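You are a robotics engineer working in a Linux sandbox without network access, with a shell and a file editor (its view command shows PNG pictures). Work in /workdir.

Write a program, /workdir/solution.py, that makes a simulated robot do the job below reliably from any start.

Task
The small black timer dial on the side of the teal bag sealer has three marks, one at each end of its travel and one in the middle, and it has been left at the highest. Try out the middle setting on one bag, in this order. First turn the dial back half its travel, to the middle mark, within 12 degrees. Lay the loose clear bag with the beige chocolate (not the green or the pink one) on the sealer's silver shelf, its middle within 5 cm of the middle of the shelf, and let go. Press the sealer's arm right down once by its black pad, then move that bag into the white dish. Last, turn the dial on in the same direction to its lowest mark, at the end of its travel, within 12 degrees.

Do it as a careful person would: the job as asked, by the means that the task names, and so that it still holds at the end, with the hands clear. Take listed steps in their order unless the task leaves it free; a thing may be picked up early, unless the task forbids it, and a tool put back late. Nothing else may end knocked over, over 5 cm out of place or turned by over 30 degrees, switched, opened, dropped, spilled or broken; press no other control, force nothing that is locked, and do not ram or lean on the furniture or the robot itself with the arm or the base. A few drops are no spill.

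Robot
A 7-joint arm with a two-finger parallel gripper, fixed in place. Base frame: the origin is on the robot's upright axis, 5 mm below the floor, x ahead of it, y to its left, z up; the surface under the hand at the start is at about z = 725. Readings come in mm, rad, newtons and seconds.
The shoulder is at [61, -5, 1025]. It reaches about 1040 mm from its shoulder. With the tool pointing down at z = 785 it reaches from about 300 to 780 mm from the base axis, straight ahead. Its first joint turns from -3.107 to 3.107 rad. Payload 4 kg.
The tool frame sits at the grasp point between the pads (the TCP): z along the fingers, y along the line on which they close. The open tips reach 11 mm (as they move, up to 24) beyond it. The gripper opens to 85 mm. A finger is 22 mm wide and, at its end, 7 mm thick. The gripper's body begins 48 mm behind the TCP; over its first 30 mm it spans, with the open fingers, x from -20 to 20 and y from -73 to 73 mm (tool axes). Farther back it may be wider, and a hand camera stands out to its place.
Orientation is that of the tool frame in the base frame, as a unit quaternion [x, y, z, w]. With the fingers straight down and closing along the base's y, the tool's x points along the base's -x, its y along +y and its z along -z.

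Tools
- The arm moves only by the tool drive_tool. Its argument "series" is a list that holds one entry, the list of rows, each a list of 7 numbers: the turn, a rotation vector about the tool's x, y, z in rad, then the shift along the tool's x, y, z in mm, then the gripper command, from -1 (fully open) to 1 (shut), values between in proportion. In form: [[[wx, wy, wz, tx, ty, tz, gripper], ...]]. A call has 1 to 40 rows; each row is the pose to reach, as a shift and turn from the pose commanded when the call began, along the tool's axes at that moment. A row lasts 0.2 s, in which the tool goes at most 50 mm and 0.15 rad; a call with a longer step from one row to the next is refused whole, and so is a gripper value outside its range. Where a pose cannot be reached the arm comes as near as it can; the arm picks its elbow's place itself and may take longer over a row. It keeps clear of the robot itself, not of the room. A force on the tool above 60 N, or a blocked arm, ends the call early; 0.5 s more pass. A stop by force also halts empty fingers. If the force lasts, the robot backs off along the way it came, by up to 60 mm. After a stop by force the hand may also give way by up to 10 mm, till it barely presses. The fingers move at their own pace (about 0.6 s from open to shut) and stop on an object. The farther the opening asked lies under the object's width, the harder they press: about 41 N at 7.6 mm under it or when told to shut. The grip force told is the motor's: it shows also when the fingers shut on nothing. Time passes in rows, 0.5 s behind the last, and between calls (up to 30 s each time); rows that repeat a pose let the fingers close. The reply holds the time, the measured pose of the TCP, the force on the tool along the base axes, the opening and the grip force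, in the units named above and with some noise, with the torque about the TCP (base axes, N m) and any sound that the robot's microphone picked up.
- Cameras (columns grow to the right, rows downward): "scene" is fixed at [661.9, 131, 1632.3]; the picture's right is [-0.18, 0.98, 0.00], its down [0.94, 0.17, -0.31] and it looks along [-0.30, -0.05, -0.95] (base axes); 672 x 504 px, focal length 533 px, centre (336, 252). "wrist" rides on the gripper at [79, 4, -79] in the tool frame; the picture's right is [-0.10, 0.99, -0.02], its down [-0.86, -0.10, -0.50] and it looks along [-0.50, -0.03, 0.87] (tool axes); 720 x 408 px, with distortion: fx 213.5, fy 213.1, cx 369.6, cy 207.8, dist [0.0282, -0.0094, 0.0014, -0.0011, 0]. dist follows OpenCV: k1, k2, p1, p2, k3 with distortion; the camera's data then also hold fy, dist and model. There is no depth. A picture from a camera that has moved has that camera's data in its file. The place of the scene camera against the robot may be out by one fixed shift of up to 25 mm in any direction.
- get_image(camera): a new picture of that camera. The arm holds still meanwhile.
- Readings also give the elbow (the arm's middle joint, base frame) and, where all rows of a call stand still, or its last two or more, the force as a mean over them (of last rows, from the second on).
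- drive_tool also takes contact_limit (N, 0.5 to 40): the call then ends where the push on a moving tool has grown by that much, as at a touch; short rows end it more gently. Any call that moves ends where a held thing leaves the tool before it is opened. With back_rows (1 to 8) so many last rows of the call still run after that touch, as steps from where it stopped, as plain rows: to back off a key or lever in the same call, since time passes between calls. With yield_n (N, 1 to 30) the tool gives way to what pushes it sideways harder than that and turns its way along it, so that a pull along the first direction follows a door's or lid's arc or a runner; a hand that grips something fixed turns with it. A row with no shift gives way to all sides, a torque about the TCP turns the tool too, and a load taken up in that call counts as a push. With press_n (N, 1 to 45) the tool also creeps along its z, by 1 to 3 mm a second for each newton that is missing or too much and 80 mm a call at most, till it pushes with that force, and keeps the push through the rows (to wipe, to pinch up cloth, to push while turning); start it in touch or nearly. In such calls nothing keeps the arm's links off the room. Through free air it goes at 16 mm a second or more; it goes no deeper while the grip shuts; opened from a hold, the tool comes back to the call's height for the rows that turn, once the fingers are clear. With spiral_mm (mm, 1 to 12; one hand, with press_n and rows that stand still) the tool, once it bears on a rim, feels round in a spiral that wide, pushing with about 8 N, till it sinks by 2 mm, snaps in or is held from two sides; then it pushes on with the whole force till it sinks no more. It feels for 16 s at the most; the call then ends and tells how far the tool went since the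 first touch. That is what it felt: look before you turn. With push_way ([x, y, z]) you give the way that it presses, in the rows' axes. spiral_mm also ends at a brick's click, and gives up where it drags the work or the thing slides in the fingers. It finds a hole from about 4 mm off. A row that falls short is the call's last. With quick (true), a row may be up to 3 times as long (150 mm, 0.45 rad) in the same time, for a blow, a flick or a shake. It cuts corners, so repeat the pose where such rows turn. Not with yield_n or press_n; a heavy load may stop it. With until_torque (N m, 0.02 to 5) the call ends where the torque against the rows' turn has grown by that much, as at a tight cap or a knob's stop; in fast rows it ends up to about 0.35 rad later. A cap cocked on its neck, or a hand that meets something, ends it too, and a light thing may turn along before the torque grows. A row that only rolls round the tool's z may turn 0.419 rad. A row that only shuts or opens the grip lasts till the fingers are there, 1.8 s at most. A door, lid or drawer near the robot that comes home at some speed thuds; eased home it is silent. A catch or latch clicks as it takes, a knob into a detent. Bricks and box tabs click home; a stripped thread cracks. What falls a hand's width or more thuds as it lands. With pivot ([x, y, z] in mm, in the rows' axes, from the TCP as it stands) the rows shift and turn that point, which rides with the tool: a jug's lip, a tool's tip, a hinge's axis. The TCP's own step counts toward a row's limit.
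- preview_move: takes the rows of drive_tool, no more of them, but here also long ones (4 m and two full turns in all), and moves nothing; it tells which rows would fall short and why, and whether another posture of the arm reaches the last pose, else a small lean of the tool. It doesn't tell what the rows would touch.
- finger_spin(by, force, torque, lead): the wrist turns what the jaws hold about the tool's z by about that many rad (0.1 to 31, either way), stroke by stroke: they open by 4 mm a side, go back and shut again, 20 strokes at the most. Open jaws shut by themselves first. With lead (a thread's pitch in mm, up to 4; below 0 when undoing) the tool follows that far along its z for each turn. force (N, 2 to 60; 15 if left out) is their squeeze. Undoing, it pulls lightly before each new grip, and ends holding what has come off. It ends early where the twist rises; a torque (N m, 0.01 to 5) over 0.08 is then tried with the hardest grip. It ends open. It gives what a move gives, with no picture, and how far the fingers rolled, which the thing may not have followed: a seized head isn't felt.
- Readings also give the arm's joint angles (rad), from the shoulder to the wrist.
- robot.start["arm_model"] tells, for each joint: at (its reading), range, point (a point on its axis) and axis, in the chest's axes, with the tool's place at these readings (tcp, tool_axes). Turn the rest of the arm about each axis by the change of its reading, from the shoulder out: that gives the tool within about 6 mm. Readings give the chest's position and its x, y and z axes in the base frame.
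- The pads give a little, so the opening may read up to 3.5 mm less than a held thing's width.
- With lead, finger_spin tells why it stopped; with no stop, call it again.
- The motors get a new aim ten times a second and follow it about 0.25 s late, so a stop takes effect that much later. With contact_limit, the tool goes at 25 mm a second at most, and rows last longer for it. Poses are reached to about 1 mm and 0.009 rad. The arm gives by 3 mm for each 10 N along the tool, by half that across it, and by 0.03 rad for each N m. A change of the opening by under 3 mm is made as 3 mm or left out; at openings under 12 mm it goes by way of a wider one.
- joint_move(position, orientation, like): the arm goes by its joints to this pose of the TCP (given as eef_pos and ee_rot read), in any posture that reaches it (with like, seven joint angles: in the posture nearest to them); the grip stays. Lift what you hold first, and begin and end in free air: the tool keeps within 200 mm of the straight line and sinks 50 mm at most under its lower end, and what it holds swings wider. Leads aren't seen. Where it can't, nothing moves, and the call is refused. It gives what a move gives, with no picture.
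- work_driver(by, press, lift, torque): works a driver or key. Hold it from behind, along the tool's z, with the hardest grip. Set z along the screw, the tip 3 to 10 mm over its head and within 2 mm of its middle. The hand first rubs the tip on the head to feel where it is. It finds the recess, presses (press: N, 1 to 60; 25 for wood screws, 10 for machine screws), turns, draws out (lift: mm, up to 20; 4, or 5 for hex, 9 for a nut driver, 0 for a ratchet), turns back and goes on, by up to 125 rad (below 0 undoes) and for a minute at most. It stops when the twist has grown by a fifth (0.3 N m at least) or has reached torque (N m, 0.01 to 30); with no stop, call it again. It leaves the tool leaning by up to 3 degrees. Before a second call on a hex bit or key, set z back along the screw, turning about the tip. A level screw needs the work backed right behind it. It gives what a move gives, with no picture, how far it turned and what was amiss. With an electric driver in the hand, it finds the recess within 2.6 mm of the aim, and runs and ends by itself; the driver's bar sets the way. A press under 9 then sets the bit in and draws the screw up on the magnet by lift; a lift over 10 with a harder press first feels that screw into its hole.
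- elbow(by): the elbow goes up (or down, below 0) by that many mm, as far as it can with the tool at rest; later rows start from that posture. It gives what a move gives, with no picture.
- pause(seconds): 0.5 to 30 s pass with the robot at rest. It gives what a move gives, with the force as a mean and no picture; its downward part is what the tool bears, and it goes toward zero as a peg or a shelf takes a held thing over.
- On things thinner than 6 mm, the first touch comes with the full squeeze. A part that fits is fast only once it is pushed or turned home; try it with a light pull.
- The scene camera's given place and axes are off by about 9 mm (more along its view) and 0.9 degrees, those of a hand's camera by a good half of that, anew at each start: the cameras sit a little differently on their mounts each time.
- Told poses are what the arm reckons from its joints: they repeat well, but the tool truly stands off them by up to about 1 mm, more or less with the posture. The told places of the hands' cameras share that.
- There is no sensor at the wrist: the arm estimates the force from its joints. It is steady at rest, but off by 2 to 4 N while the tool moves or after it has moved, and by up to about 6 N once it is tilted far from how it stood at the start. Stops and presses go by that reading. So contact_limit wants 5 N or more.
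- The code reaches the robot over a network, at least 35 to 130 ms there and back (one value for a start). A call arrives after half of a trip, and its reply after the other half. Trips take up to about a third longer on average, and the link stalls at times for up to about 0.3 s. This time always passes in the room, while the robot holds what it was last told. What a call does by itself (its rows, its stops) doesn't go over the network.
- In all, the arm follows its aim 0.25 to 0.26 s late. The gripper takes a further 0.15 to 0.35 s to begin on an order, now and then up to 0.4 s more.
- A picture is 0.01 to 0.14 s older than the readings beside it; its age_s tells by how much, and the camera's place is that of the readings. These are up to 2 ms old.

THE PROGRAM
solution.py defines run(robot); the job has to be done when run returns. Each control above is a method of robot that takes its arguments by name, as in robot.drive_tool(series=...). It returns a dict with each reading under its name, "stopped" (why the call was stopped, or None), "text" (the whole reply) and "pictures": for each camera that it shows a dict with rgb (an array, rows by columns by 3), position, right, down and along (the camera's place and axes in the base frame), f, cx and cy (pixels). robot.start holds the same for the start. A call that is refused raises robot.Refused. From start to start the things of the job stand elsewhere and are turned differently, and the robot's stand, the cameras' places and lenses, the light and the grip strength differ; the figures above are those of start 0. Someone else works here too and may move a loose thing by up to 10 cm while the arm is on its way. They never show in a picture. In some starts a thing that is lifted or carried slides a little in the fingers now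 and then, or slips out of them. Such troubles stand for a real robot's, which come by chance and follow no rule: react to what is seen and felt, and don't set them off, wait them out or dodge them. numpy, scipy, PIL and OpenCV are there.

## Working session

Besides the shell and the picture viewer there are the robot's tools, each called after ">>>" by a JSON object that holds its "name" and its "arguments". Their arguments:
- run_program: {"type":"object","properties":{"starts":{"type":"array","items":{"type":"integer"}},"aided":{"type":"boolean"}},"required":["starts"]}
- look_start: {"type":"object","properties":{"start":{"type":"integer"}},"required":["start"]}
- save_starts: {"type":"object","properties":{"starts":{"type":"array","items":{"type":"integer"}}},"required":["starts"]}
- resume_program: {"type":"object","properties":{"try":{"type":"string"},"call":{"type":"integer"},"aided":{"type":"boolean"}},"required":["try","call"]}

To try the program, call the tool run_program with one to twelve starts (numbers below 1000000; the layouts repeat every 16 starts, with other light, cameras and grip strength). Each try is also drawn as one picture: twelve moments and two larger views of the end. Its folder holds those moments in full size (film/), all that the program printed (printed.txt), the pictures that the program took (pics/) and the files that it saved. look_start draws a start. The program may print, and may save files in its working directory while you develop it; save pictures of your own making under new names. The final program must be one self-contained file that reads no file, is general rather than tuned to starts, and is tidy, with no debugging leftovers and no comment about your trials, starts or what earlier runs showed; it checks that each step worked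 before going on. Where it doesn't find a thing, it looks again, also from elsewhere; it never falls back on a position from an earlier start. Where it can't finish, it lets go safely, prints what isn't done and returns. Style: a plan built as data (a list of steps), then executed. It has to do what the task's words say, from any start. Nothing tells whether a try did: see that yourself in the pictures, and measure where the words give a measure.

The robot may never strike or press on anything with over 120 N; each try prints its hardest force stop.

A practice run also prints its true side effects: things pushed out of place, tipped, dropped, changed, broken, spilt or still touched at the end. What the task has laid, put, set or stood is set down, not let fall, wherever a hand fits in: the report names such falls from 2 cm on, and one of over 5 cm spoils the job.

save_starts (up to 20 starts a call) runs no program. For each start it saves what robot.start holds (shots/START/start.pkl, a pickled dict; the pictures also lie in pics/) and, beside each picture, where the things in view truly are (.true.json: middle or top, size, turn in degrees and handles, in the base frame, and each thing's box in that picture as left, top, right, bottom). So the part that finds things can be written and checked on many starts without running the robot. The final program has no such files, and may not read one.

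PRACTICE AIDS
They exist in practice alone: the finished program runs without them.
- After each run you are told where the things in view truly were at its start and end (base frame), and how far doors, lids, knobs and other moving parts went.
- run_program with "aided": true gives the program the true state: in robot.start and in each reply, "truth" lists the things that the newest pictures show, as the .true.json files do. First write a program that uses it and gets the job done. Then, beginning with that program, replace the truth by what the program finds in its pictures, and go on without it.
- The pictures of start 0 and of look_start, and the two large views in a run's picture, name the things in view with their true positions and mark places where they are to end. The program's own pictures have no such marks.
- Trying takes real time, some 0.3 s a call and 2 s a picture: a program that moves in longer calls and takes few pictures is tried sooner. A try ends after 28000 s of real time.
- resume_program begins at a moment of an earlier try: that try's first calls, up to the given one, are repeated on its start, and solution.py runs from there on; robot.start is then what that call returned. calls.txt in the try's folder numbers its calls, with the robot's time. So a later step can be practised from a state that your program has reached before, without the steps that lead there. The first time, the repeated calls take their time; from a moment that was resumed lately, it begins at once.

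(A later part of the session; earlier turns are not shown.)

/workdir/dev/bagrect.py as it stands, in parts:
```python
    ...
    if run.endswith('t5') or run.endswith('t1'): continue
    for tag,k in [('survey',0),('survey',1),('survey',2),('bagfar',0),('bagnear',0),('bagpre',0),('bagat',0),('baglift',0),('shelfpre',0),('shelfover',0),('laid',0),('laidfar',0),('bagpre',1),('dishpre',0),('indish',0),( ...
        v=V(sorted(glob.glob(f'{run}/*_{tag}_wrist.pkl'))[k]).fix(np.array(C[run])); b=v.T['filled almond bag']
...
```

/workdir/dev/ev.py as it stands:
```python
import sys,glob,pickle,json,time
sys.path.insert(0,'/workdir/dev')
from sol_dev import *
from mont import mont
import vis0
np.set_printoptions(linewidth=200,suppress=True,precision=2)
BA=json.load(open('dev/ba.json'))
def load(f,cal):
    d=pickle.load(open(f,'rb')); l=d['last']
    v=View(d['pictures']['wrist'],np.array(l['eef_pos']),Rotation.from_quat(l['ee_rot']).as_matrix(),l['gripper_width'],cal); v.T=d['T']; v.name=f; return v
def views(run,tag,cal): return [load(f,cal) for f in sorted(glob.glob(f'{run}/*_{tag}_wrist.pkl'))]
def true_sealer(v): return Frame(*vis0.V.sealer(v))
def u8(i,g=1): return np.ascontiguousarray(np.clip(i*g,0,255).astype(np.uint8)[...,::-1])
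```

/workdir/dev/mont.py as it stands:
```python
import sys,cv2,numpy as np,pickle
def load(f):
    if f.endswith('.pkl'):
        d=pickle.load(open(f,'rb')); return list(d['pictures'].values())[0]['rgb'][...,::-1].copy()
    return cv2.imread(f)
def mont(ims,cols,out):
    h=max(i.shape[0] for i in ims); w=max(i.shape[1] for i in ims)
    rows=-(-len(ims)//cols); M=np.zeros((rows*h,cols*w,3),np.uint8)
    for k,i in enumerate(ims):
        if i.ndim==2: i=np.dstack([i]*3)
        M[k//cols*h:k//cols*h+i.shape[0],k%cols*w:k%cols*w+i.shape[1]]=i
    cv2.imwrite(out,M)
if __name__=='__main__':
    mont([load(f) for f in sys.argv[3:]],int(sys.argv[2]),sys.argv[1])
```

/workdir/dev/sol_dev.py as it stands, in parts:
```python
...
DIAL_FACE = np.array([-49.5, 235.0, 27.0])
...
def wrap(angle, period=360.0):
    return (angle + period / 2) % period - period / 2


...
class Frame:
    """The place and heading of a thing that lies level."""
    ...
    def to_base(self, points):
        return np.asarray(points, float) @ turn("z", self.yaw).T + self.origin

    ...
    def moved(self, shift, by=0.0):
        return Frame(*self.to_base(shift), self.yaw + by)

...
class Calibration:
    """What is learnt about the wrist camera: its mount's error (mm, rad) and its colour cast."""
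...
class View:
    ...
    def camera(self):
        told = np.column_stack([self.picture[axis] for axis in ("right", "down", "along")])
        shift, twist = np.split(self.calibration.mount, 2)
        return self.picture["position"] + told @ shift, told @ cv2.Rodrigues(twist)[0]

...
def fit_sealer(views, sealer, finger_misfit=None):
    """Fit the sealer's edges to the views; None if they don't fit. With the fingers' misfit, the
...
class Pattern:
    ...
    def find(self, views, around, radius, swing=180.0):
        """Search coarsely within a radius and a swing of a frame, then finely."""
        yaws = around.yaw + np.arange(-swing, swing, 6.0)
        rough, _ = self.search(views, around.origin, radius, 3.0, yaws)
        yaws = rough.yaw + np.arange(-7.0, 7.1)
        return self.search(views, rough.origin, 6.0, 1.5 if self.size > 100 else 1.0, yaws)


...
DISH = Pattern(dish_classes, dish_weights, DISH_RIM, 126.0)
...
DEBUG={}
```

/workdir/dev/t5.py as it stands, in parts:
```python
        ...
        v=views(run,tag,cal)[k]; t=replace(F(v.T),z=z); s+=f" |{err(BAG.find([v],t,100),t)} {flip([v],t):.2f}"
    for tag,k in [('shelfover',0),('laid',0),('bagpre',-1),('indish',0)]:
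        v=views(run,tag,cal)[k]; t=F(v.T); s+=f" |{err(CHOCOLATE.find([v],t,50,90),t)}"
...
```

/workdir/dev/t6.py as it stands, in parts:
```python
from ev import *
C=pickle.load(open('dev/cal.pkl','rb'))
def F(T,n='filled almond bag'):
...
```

View /workdir/dev/m.png

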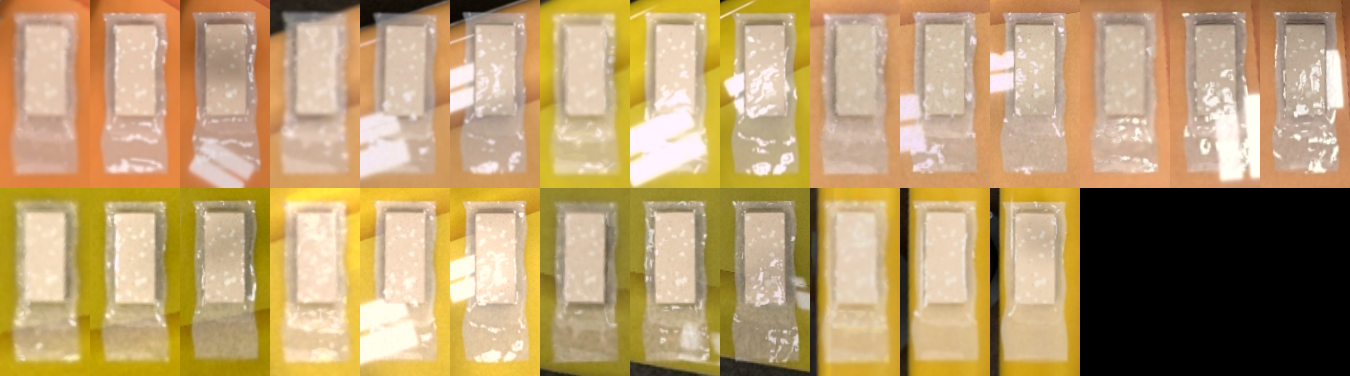

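```bash
cd /workdir && cut -c1-175 runs/008_start3/log.txt | sed 's/  */ /g' | sed -n '1,16p;24,72p'; python3 - <<'EOF'
import pickle,numpy as np
for k in range(16):
    s=pickle.load(open(f'/workdir/shots/{k}/start.pkl','rb')); print(k,np.round(s['eef_pos']),np.round(s['joint angles'],2))
print(s['arm_model'])
EOF
```

```text
jm [ 400. 150. 1060.] t 1.6 e [ 0. -0.6 0.6] None F [1.2, 0.0, 0.4] w 85.1 0.1 q [ 0.3 0.29 -0.04 1.49 -0.08 1.55 2.71] 
 wanted [ 0.34 0.29 0. 1.49 -0.09 1.55 2.72]
go [ 350. 340. 1040.] t 4.0 e [-0.5 -0.3 -0.1] 0.4 F [1.0, 1.4, -1.1] w 85.1 0.0 q [ 0.67 0.5 -0.22 1.26 0. 1.59 2.62] 
go [ 480. 300. 1020.] t 6.7 e [-0.8 1. -0.6] 0.4 F [-0.5, 0.3, -0.4] w 85.1 0.1 q [ 0.52 0.61 -0.01 1.11 -0.16 1.55 2.2 ] 
go [522. 165.9 914. ] t 9.4 e [ 0.6 0.6 -1.3] 0.3 F [-0.5, 0.3, -0.5] w 85.1 0.0 q [ 0.35 0.42 -0.05 1.83 0.16 0.65 2.72] 
go [542.9 269.9 877.7] t 10.8 e [-0.5 1.2 -1.2] 0.4 F [-1.2, 0.4, 0.8] w 85.1 0.0 q [0.86 0.56 0.26 1.85 0.43 0.39 2.22] 
go [585.4 269.5 798.3] t 12.5 e [-0.8 1. -1.6] 0.5 F [-1.0, 0.4, 0.0] w 31.1 0.1 q [0.79 0.77 0.26 1.78 0.46 0.23 2.18] 
go [604.3 269.4 763.1] t 14.8 e [-0.3 0.1 -2.3] 0.5 F [-1.6, -1.3, 0.5] w 31.1 0.1 q [0.76 0.86 0.26 1.74 0.47 0.18 2.17] 
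grip [604.3 269.4 763.1] t 16.7 e [-0.4 -0.8 -0.9] 0.5 F [-0.7, -2.5, 3.1] w 22.7 38.8 q [0.76 0.86 0.26 1.74 0.47 0.18 2.17] 
turn [603.8 274.4 761.7] t 19.3 e [-0.3 -1. -0.6] 0.4 F [-1.0, -3.1, 2.0] w 22.7 38.9 q [1.04 1.04 0.46 1.48 0.49 0.63 2.15] 
[-0.16, -0.44, -0.17]
grip [603.8 274.4 761.7] t 20.6 e [-0.5 1.2 -1.6] 0.4 F [-2.6, -1.3, 0.2] w 31.1 0.1 q [1.04 1.05 0.46 1.48 0.48 0.64 2.15] 
go [583.6 289.2 792.9] t 22.1 e [-1.3 0.8 -1.1] 0.4 F [-0.5, -2.7, -0.7] w 31.1 0.1 q [1.1 0.98 0.47 1.5 0.46 0.7 2.16] 
go [585.4 269.5 798.3] t 23.6 e [-0.2 0.3 -1.6] 0.4 F [-1.1, 1.3, 0.7] w 31.1 0.0 q [0.8 0.77 0.28 1.79 0.42 0.22 2.23] 
go [604.3 269.4 763.1] t 26.0 e [-0.5 -0.1 -1.5] 0.5 F [-1.6, -0.3, 1.1] w 31.1 0.1 q [0.77 0.86 0.28 1.74 0.42 0.17 2.22] 
grip [604.3 269.4 763.1] t 27.7 e [-0.4 -0.7 -1.3] 0.5 F [-0.9, -2.5, 1.1] w 22.7 39.3 q [0.77 0.86 0.28 1.74 0.43 0.17 2.22] 
 bag [313.0, 348.0, 728.0] 1.0 0
swing [394.2 317.3 889.9] t 43.9 e [-1.4 -0.4 -1.4] 0.3 F [0.7, 1.9, 0.3] w 85.1 0.1 q [ 1.2 0.59 0.68 1.72 -0.43 0.99 0.03] 
swing [312.9 356. 894. ] t 47.4 e [-0.6 -0.6 -1.5] 0.4 F [0.0, 1.9, -0.2] w 85.1 0.0 q [ 1.69 0.74 1.22 1.8 -0.76 1.16 -1.78] 
go [313.1 341. 814. ] t 49.4 e [-1.7 0.3 -0.3] 0.3 F [0.2, 0.7, -0.7] w 85.1 0.0 q [ 1.62 0.84 1.1 1.93 -0.92 0.99 -1.63] 
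go [313.4 326. 764. ] t 50.4 e [-1.7 -0. -0.5] 0.4 F [0.7, 1.6, 0.0] w 56.3 0.0 q [ 1.55 0.91 0.99 2. -1.04 0.87 -1.51] 
go [313.4 326. 750. ] t 51.4 e [-1.5 -0.1 -0.5] 0.4 F [-0.1, 0.6, -1.5] w 56.3 0.1 q [ 1.53 0.93 0.96 2. -1.07 0.84 -1.48] 
go [313.4 326. 738. ] t 53.3 e [-1.7 -0.2 5.9] 0.3 F [-1.4, 0.5, -0.9] w 56.3 0.0 q [ 1.53 0.95 0.96 2. -1.1 0.84 -1.47] stopped in row 7: the force on the tool chang
 touch 19.899999999999977
go [313.4 326. 744.9] t 54.1 e [-0.1 0.5 -0.2] 0.2 F [-0.6, 1.4, -1.4] w 56.3 0.0 q [ 1.53 0.95 0.96 2. -1.09 0.85 -1.47] 
grip [313.4 326. 744.9] t 55.4 e [0.4 0.6 1.6] 0.0 F [0.1, 2.2, 3.3] w 40.3 20.4 q [ 1.53 0.94 0.97 2. -1.09 0.85 -1.47] 
go [313.4 326. 756.9] t 56.9 e [-0.2 0.1 -0.2] 0.0 F [0.4, 1.2, -0.8] w 39.5 25.3 q [ 1.54 0.92 0.98 2. -1.06 0.86 -1.49] 
 bag [313.0, 348.0, 738.0] 1.0 0
go [313.4 326. 834. ] t 58.6 e [ 0.4 -0.3 -0.8] 0.0 F [-0.4, 0.8, 0.4] w 39.5 25.2 q [ 1.62 0.79 1.13 1.95 -0.87 1. -1.62] 
swing [502.1 164.1 834. ] t 61.5 e [-0.1 -0.4 -2.1] 0.3 F [0.3, 0.2, -0.3] w 39.5 25.2 q [ 1.07 1.03 1.34 1.75 -1.05 1.28 -2.52] 
go [532. 166.8 813.5] t 63.1 e [ 0.6 -0.2 -1.1] 0.3 F [0.0, 1.4, -0.8] w 39.5 25.5 q [ 1. 1.08 1.29 1.66 -1.08 1.28 -2.54] 
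go [595.7 172.6 813.5] t 64.4 e [-0.2 -1.6 -1.9] 0.4 F [0.0, 0.8, -2.5] w 39.5 25.4 q [ 0.88 1.15 1.26 1.4 -1.09 1.37 -2.64] 
go [595.7 172.6 798.5] t 66.7 e [ 0.4 -0.9 3.1] 0.3 F [0.0, 1.1, -0.2] w 39.5 25.6 q [ 0.87 1.16 1.25 1.41 -1.1 1.35 -2.64] stopped in row 8: the force on the tool chang
 set 0.10000000000002274
grip [596.1 171.7 801.6] t 67.9 e [ 0. -0.1 0. ] 0.0 F [-0.3, 1.0, -0.6] w 56.3 0.0 q [ 0.87 1.16 1.25 1.41 -1.1 1.35 -2.64] 
go [595.7 172.6 821.5] t 68.6 e [-0.4 0.1 -0.1] 0.1 F [0.6, 0.1, -1.0] w 56.3 0.1 q [ 0.88 1.13 1.26 1.4 -1.07 1.37 -2.66] 
go [595.7 172.6 854. ] t 69.8 e [-0.6 0. -0.1] 0.0 F [-0.8, 0.4, -0.1] w 85.1 0.0 q [ 0.88 1.08 1.28 1.37 -1.03 1.42 -2.68] 
go [522. 165.9 914. ] t 71.2 e [-0.8 0.2 -0.1] 0.2 F [1.1, 1.3, -0.7] w 85.1 0.2 q [ 1.05 0.92 1.4 1.58 -0.92 1.43 -2.63] 
 bag [617.0, 174.0, 783.0] -85.0 0
go [536.5 227.5 994. ] t 72.5 e [-0.9 0. 0.3] 0.4 F [-0.9, 1.6, -0.6] w 0.0 30.9 q [ 1.39 0.84 1.63 1.7 -0.98 1.21 -2.7 ] 
go [665.2 245.8 975. ] t 73.9 e [-0.2 0. -0.8] 0.2 F [0.2, 0.5, 0.2] w 0.0 30.9 q [ 1.03 0.99 1.44 1.26 -1.08 1.3 -2.83] 
go [664. 258.4 940.2] t 75.0 e [-0.3 0.3 -0.8] 0.2 F [-0.3, 0.6, 1.1] w 0.0 30.8 q [ 1.05 1.03 1.4 1.31 -1.12 1.23 -2.82] 
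press [661.9 281.7 867.4] t 78.0 e [-0.5 -3.1 12. ] 0.4 F [-7.9, -5.7, 18.3] w 0.0 30.7 q [ 1.08 1.11 1.35 1.36 -1.19 1.13 -2.81] 
press [661.7 284. 850.4] t 79.4 e [-0.6 -2.2 13.2] 0.4 F [-6.5, -4.2, 20.2] w 0.0 29.9 q [ 1.08 1.13 1.33 1.38 -1.21 1.11 -2.81] 
go [661.7 284. 846.4] t 80.2 e [-0.5 -1.7 13.8] 0.5 F [-7.1, -3.8, 19.9] w 0.0 29.7 q [ 1.08 1.13 1.33 1.38 -1.21 1.1 -2.8 ] 
 arm -2.4 3.3999999999999773
go [661.7 284. 842.4] t 80.9 e [-0.6 -1.2 13.9] 0.6 F [-8.3, -4.2, 21.2] w 0.0 29.3 q [ 1.08 1.15 1.34 1.38 -1.23 1.1 -2.8 ] 
 arm -1.5 3.900000000000091
go [661.7 284. 838.4] t 81.7 e [-0.7 -0.8 14.4] 0.5 F [-8.9, -3.1, 21.4] w 0.0 30.5 q [ 1.08 1.15 1.34 1.38 -1.24 1.1 -2.79] 
 arm -0.7 3.5
go [661.7 284. 834.4] t 82.5 e [-0.5 -0.8 17.6] 0.6 F [-10.8, -4.1, 26.3] w 0.0 29.8 q [ 1.08 1.15 1.33 1.39 -1.24 1.1 -2.79] 
 arm -0.5 0.7999999999999545
up [665.2 245.8 975. ] t 89.4 e [-1. 0.3 0.4] 0.2 F [-1.6, 0.7, 0.1] w 0.0 30.9 q [ 1.03 0.98 1.42 1.27 -1.07 1.29 -2.83] 
go [536.5 227.5 994. ] t 90.8 e [-1.9 -0.5 -0.1] 0.4 F [-0.2, 0.3, 0.5] w 85.1 0.0 q [ 1.39 0.83 1.62 1.7 -0.98 1.2 -2.71] 
go [522. 165.9 914. ] t 91.9 e [-0.4 -0.5 -0.5] 0.3 F [0.0, -1.0, -1.4] w 85.1 0.1 q [ 1.04 0.92 1.39 1.58 -0.91 1.42 -2.63] 
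go [595.7 172.6 854. ] t 93.1 e [-0.5 0.1 -1.3] 0.3 F [0.8, 0.7, -0.9] w 85.1 0.0 q [ 0.88 1.08 1.27 1.37 -1.02 1.41 -2.68] 
 bag [617.0, 174.0, 783.0] -85.0 0
go [595.1 172.1 819. ] t 94.3 e [-0.2 -0.4 0. ] 0.2 F [1.7, 1.4, -0.8] w 56.3 0.0 q [ 0.88 1.13 1.26 1.4 -1.07 1.36 -2.65] 
go [595.1 172.1 805. ] t 95.3 e [-0.2 -0.5 -0.6] 0.2 F [-0.2, -0.3, -0.5] w 56.3 0.3 q [ 0.87 1.15 1.24 1.42 -1.09 1.34 -2.64] 
go [595.1 172.1 793. ] t 97.4 e [-0.4 0.5 5.6] 0.1 F [0.2, -0.4, 0.7] w 56.3 0.1 q [ 0.87 1.16 1.23 1.42 -1.09 1.33 -2.64] stopped in row 8: the force on the tool change
 touch 19.600000000000023
go [595.1 172.1 799.6] t 98.2 e [-0.4 -0.7 0. ] 0.1 F [0.6, -0.3, -0.3] w 56.3 0.0 q [ 0.87 1.15 1.23 1.42 -1.09 1.33 -2.64] 
grip [595.1 172.1 799.6] t 99.3 e [ 0. -0.6 1.7] 0.2 F [-0.3, -1.0, 2.9] w 40.3 19.6 q [ 0.87 1.15 1.23 1.42 -1.09 1.33 -2.64] 
go [595.1 172.1 811.6] t 100.8 e [ 0.1 -0.6 -0.5] 0.2 F [0.2, 2.1, -1.2] w 39.5 25.0 q [ 0.87 1.14 1.24 1.41 -1.08 1.35 -2.65] 
 bag [618.0, 174.0, 793.0] -85.0 0
0 [ 449. -102. 1087.] [ 0.19  0.23  0.58  1.5  -0.12  1.45 -2.75]
1 [ 373.  -54. 1157.] [-2.18 -0.49 -1.23  1.47 -0.48  1.82 -2.28]
2 [ 368.  256. 1143.] [ 0.68  0.21 -0.01  1.31  0.    1.62  2.44]
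3 [ 478.  258. 1093.] [ 0.38  0.45 -0.29  1.14  0.13  1.56  2.49]
4 [ 426. -174. 1112.] [-0.04  0.23  0.54  1.41 -0.12  1.53 -2.57]
5 [ 190.  325. 1132.] [ 1.15  0.09 -0.04  1.49  0.    1.56  1.95]
6 [ 400.  226. 1183.] [ 0.42  0.25 -0.24  1.13  0.06  1.76  2.5 ]
7 [ 449.   99. 1120.] [-0.51  0.4  -1.17  1.36  0.37  1.61  2.53]
8 [ 415.  351. 1086.] [ 0.76  0.46 -0.02  1.14  0.01  1.55  2.36]
9 [ 460.   -3. 1110.] [ 0.93  0.6   1.7   1.45 -0.6   1.74 -2.46]
10 [ 339.  312. 1094.] [ 0.81  0.25 -0.03  1.41  0.01  1.48  2.3 ]
11 [ 402. -137. 1145.] [ 0.23  0.14  0.74  1.42 -0.09  1.62 -2.64]
12 [ 435.   46. 1137.] [-0.78  0.44 -1.42  1.37  0.44  1.69  2.56]
13 [ 498.  162. 1106.] [-0.09  0.47 -0.78  1.18  0.32  1.61  2.52]
14 [ 457.  -31. 1104.] [ 2.13 -0.67  1.44  1.47  0.67  1.73  2.54]
15 [ 238.  292. 1163.] [ 1.01  0.07 -0.01  1.42  0.    1.66  2.12]
{'at': [1.01439, 0.06632, -0.00628, 1.41476, 0.0, 1.65806, 2.12127], 'range': [[-3.05433, 3.05433], [-2.19911, 2.19911], [-3.05433, 3.05433], [0.03491, 2.53073], [-3.05433, 3.05433], [-2.04204, 2.04204], [-3.05433, 3.05433]], 'point': [[60.0, 0.0, -128.4], [64.6, -2.8, 0.0], [77.3, 5.6, 209.9], [79.3, 20.8, 419.8], [182.4, 201.1, 438.5], [237.4, 291.1, 448.0], [237.4, 291.6, 280.6]], 'axis': [[0.0, 0.0, 1.0], [-0.8491, 0.5282, 0.0], [-0.035, -0.0563, -0.9978], [-0.8524, 0.5229, 0.0004], [-0.5208, -0.849, -0.0897], [-0.8524, 0.5229, 0.0003], [-0.0011, -0.0024, 1.0]], 'slides': [False, False, False, False, False, False, False], 'tcp': [237.6, 291.9, 138.5], 'tool_axes': [[-1.0, -0.0003, -0.0011], [-0.0003, 1.0, 0.0024], [0.0011, 0.0024, -1.0]]}
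```

```bash
cd /workdir && cat > dev/t7.py <<'EOF'
from ev import *
for run in list(BA)[:4]:
    cal=Calibration(np.zeros(6),np.ones(3)); vs=views(run,'survey',cal)+views(run,'sealer',cal)+views(run,'dial',cal)
    X=np.array([np.r_[(v.camera()[0]-v.tcp)@v.tool_axes,np.degrees(Rotation.from_matrix(v.tool_axes.T@v.camera()[1]).as_rotvec()),v.picture.get('age_s',0)] for v in vs])
    print(run,X[0],X.std(0))
print(vs[0].picture['right'],vs[0].picture['position'],list(vs[0].picture))
s=pickle.load(open('shots/0/start.pkl','rb')); print(list(s)); 
d=pickle.load(open(vs[3].name,'rb')); print(d['last'])
EOF
python3 dev/t7.py; grep -h "left the tool" -r runs/*/log.txt runs/*/printed.txt | head -3 | cut -c1-300
```

```text
runs/008_start0 [ 80.34   3.87 -79.16 -23.67 -23.88  93.67   0.04] [0.25 0.36 0.21 0.05 0.06 0.05 0.01]
runs/008_start10 [ 85.06   0.04 -80.53 -16.66 -24.24  84.21   0.04] [0.19 0.38 0.17 0.09 0.06 0.08 0.01]
runs/008_start12 [ 83.96   5.38 -76.08 -20.41 -18.28  90.67   0.14] [0.21 0.31 0.21 0.07 0.07 0.04 0.01]
runs/008_start14 [ 84.38   3.44 -81.64 -19.66 -18.09  87.56   0.03] [0.27 0.4  0.25 0.1  0.07 0.06 0.01]
[0.07 1.   0.02] [ 334.8  159.2 1157.3] ['position', 'right', 'down', 'along', 'f', 'cx', 'cy', 'fy', 'dist', 'model', 'age_s', 'rgb']
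['stopped', 'text', 'time', 'eef_pos', 'ee_rot', 'force', 'torque', 'gripper_width', 'finger_force', 'joint angles', 'elbow', 'chest position', 'chest axes', 'pictures', 'arm_model']
{'stopped': None, 'text': "time: 15.1\neef_pos: [512.2, 150.3, 914.6]\nee_rot: [-0.023, 0.992, 0.003, 0.127]\nforce: [1.9, -0.1, 2.9]\ntorque: [-0.1, 0.19, 0.12]\ngripper_width: 85.2\nfinger_force: 0.1\njoint angles: [0.349, 0.389, -0.028, 1.871, 0.152, 0.644, 2.704]\nelbow: [212.0, 50.1, 1414.1]\njoints allow a turn about the tool's z of: [6.283, -1.222]\nchest position: [-0.0, 0.2, 1024.7]\nchest axes: [[1.0, 0.0, 0.0], [0.0, 1.0, 0.0], [0.0, 0.0, 1.0]]", 'time': 15.1, 'eef_pos': [512.2, 150.3, 914.6], 'ee_rot': [-0.023, 0.992, 0.003, 0.127], 'force': [1.9, -0.1, 2.9], 'torque': [-0.1, 0.19, 0.12], 'gripper_width': 85.2, 'finger_force': 0.1, 'joint angles': [0.349, 0.389, -0.028, 1.871, 0.152, 0.644, 2.704], 'elbow': [212.0, 50.1, 1414.1], "joints allow a turn about the tool's z of": [6.283, -1.222], 'chest position': [-0.0, 0.2, 1024.7], 'chest axes': [[1.0, 0.0, 0.0], [0.0, 1.0, 0.0], [0.0, 0.0, 1.0]], 'truth': [{'name': 'sealer timer dial', 'centre': [616.0, 250.0, 752.0], 'handles': [[615.0, 250.0, 752.0]], 'moves': 'turns', 'axis': [1.0, 0.05, 0.0], 'pivot': [623.0, 250.0, 752.0], 'now': 50.0, 'shut_open': [-50.0, 50.0]}, {'name': 'filled almond bag', 'centre': [333.0, 372.0, 729.0], 'size': [50.0, 128.0, 8.0], 'yaw': -96.0, 'tilt': 0, 'foot_top_z': [725.0, 733.0]}, {'name': 'sealer shelf', 'top': [617.0, 155.0, 780.0], 'size': [64.0, 128.0], 'yaw': -87.0}, {'name': 'sealer arm', 'centre': [663.0, 156.0, 853.0], 'handles': [[659.0, 239.0, 907.0]], 'moves': 'turns', 'axis': [-1.0, -0.05, 0.0], 'pivot': [669.0, 17.0, 801.0], 'now': -20.0, 'shut_open': [-20.0, 0.0]}, {'name': 'white dish',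 'top': [400.0, 188.0, 729.0], 'size': [112.0, 172.0], 'yaw': -164.0}, {'name': 'white serving dish', 'centre': [400.0, 188.0, 736.0], 'size': [130.0, 190.0, 22.0], 'yaw': -164.0, 'tilt': 0, 'foot_top_z': [725.0, 747.0]}, {'name': 'bag sealer', 'centre': [618.0, 145.0, 771.0], 'size': [300.0, 180.0, 92.0], 'yaw': -87.0, 'tilt': 0, 'foot_top_z': [725.0, 817.0]}, {'name': 'cash box lid', 'centre': [412.0, -105.0, 811.0], 'handles': [[319.0, -97.0, 798.0]], 'moves': 'turns', 'axis': [0.09, 1.0, 0.0], 'pivot': [505.0, -114.0, 795.0], 'now': -0.0, 'shut_open': [0.0, 110.0]}, {'name': 'clear key', 'centre': [556.0, 407.0, 767.0], 'handles': [[556.0, 407.0, 771.0]], 'moves': 'slides', 'axis': [0.0, 0.0, -1.0], 'now': -0.0, 'shut_open': [0.0, 3.0]}, {'name': 'print key', 'centre': [524.0, 418.0, 767.0], 'handles': [[524.0, 418.0, 771.0]], 'moves': 'slides', 'axis': [0.0, 0.0, -1.0], 'now': -0.0, 'shut_open': [0.0, 3.0]}, {'name': 'cake key', 'centre': [588.0, 408.0, 767.0], 'handles': [[588.0, 408.0, 771.0]], 'moves': 'slides', 'axis': [0.0, 0.0, -1.0], 'now': -0.0, 'shut_open': [0.0, 3.0]}, {'name': 'cash box key', 'centre': [349.0, -102.0, 811.0], 'handles': [[349.0, -99.0, 834.0]], 'moves': 'turns', 'axis': [0.0, 0.0, -1.0], 'pivot': [349.0, -99.0, 815.0], 'now': 0.0, 'shut_open': [90.0, 0.0]}, {'name': 'cash box', 'centre': [415.0, -105.0, 760.0], 'size': [250.0, 180.0, 70.0], 'yaw': -95.0, 'tilt': 0, 'foot_top_z': [725.0, 795.0]}, {'name': 'pouch key', 'centre': [555.0, 442.0, 767.0], 'handles': [[555.0, 442.0, 771.0]], 'moves': 'slides', 'axis': [0.0, 0.0, -1.0], 'now': -0.0, 'shut_open': [0.0, 3.0]}, {'name': 'pen', 'centre': [634.0, -107.0, 730.0], 'size': [142.0, 12.0, 10.0], 'yaw': -15.0, 'tilt': 0, 'foot_top_z': [725.0, 735.0]}, {'name': 'stick key', 'centre': [587.0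, 443.0, 767.0], 'handles': [[587.0, 443.0, 771.0]], 'moves': 'slides', 'axis': [0.0, 0.0, -1.0], 'now': -0.0, 'shut_open': [0.0, 3.0]}], 'pictures': None}
go [336.2 271.  757.2] t 64.6 e [ 0.   0.4 -0.3] 0.1 F [-1.1, 0.7, 0.5] w 35.6 0.0 q [ 0.92  0.67  0.2   2.07 -0.32  0.43  1.05] stopped in row 2: the held thing left the tool; the commande 
go [504.9 376.7 755.6] t 129.0 e [-0.2  0.1 -8. ] 0.4 F [-1.5, 1.3, 2.3] w 34.0 0.4 q [ 0.93  1.    0.45  1.34 -0.48  0.91 -0.91] stopped in row 3: the held thing left the tool; the commande 
turn [652.9 325.7 748.3] t 11.4 at [655.5, 317.3, 761.8] F [-3.1, -3.3, 2.6] T [0.33, 0.16, -0.07] w 0.0 22.5 q [0.6  0.92 0.11 1.6  0.39 0.11 2.24] stopped in row 8: the held thing left the tool; the commanded pose is now the measured one  ['stops so far', 'stopped in row 8']
```

```bash
cd /workdir && cat > dev/t8.py <<'EOF'
from ev import *
C=pickle.load(open('dev/cal.pkl','rb'))
for run in C:
    cal=Calibration(*C[run][:2]); s2=Frame(*C[run][2:]); s=run[9:].ljust(8)
    for tag,k in [('sealer',2),('shelfpre',0),('shelfover',0),('laid',0),('laidfar',0),('padpre',0)]:
        v=views(run,tag,cal)[k]; f=fit_sealer([v],s2); s+=f" |{tag[-4:]} {DEBUG['fit']:.2f} {DEBUG['n']} "+(str((f.to_base(DIAL_FACE)-s2.to_base(DIAL_FACE))[:2].round()) if f else 'None')
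    v=views(run,'shelfpre',cal)[0]; r=[]
    for d in ([15,0,0],[0,15,0],[0,40,0],[30,30,0],[0,-80,0]):
        f=fit_sealer([v],s2.moved(d)); r.append(f"{DEBUG['fit']:.2f}/{np.linalg.norm(f.origin-s2.origin) if f else -1:.0f}")
    s+=' moved '+' '.join(r)
    for tag in ('dishpre','indish'):
        v=views(run,tag,cal)[0]; td=v.T['white dish']; t=Frame(*td['top'][:2],s2.z,td['yaw']+90); d,sc=DISH.find([v],t,120,90); s+=f' |{(d.origin-t.origin)[:2].round()} {wrap(d.yaw-t.yaw,180):.0f} {sc:.2f}'
    print(s)
EOF
python3 dev/t8.py
```

```text
start0   |aler 0.93 125 [-0. -0.] |fpre 0.23 52 None |over 0.68 69 [ 0. -1.] |laid 0.80 112 [ 0. -0.] |dfar 0.84 116 [-0. -1.] |dpre 0.47 106 None moved 0.12/-1 0.11/-1 0.06/-1 0.09/-1 0.15/-1 |[2. 0.] -1 0.57 |[0. 0.] 0 0.88
start10  |aler 0.89 122 [ 0. -0.] |fpre 0.07 14 None |over 0.67 58 [ 1. -1.] |laid 0.80 113 [ 1. -0.] |dfar 0.81 112 [ 0. -1.] |dpre 0.45 106 None moved 0.00/-1 0.14/-1 0.23/-1 0.00/-1 0.21/-1 |[0. 0.] 0 0.62 |[2. 0.] 0 0.88
start12  |aler 0.87 123 [-1. -2.] |fpre 0.65 17 None |over 0.57 68 [-1. -2.] |laid 0.77 114 [-0. -2.] |dfar 0.82 107 [-1. -2.] |dpre 0.48 106 None moved 0.00/-1 0.00/-1 0.15/-1 0.03/-1 0.03/-1 |[0. 0.] 0 0.60 |[0. 0.] 1 0.89
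start14  |aler 0.89 123 [ 0. -0.] |fpre 0.29 7 None |over 0.67 66 [0. 0.] |laid 0.78 113 [0. 0.] |dfar 0.80 108 [ 1. -0.] |dpre 0.43 106 None moved 0.00/-1 0.00/-1 0.10/-1 0.00/-1 0.12/-1 |[-2.  0.] 0 0.63 |[-2.  0.] 0 0.89
start3   |aler 0.94 124 [ 1. -1.] |fpre 0.29 7 None |over 0.66 62 [ 1. -0.] |laid 0.78 112 [ 0. -0.] |dfar 0.85 114 [ 0. -0.] |dpre 0.50 106 None moved 0.00/-1 0.29/-1 0.10/-1 0.03/-1 0.22/-1 |[0. 0.] 0 0.59 |[0. 0.] 0 0.90
start5   |aler 0.93 122 [-0. -0.] |fpre 0.19 16 None |over 0.82 60 [ 0. -0.] |laid 0.84 113 [ 0. -0.] |dfar 0.89 103 [ 0. -0.] |dpre 0.48 106 None moved 0.00/-1 0.62/-1 0.00/-1 0.00/-1 0.00/-1 |[2. 0.] -1 0.60 |[2. 0.] 0 0.90
start6   |aler 0.88 122 [ 0. -1.] |fpre 0.55 11 None |over 0.68 66 [ 0. -1.] |laid 0.81 113 [ 0. -0.] |dfar 0.79 103 [-1. -1.] |dpre 0.51 106 None moved 0.00/-1 0.00/-1 0.07/-1 0.09/-1 0.04/-1 |[2. 0.] 0 0.59 |[ 0. -2.] 0 0.92
start9   |aler 0.90 123 [-0.  0.] |fpre 0.29 7 None |over 0.62 66 [1. 0.] |laid 0.77 112 [1. 0.] |dfar 0.81 114 [ 0. -0.] |dpre 0.44 106 None moved 0.00/-1 0.14/-1 0.11/-1 0.17/-1 0.12/-1 |[0. 0.] 0 0.61 |[0. 0.] 0 0.87
start1   |aler 0.88 122 [ 1. -0.] |fpre 0.07 60 None |over 0.84 68 [ 1. -0.] |laid 0.77 112 [ 0. -0.] |dfar 0.78 106 [ 0. -0.] |dpre 0.41 106 None moved 0.00/-1 1.00/-1 0.00/-1 0.00/-1 0.04/-1 |[0. 0.] 0 0.72 |[0. 0.] 0 0.93
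```

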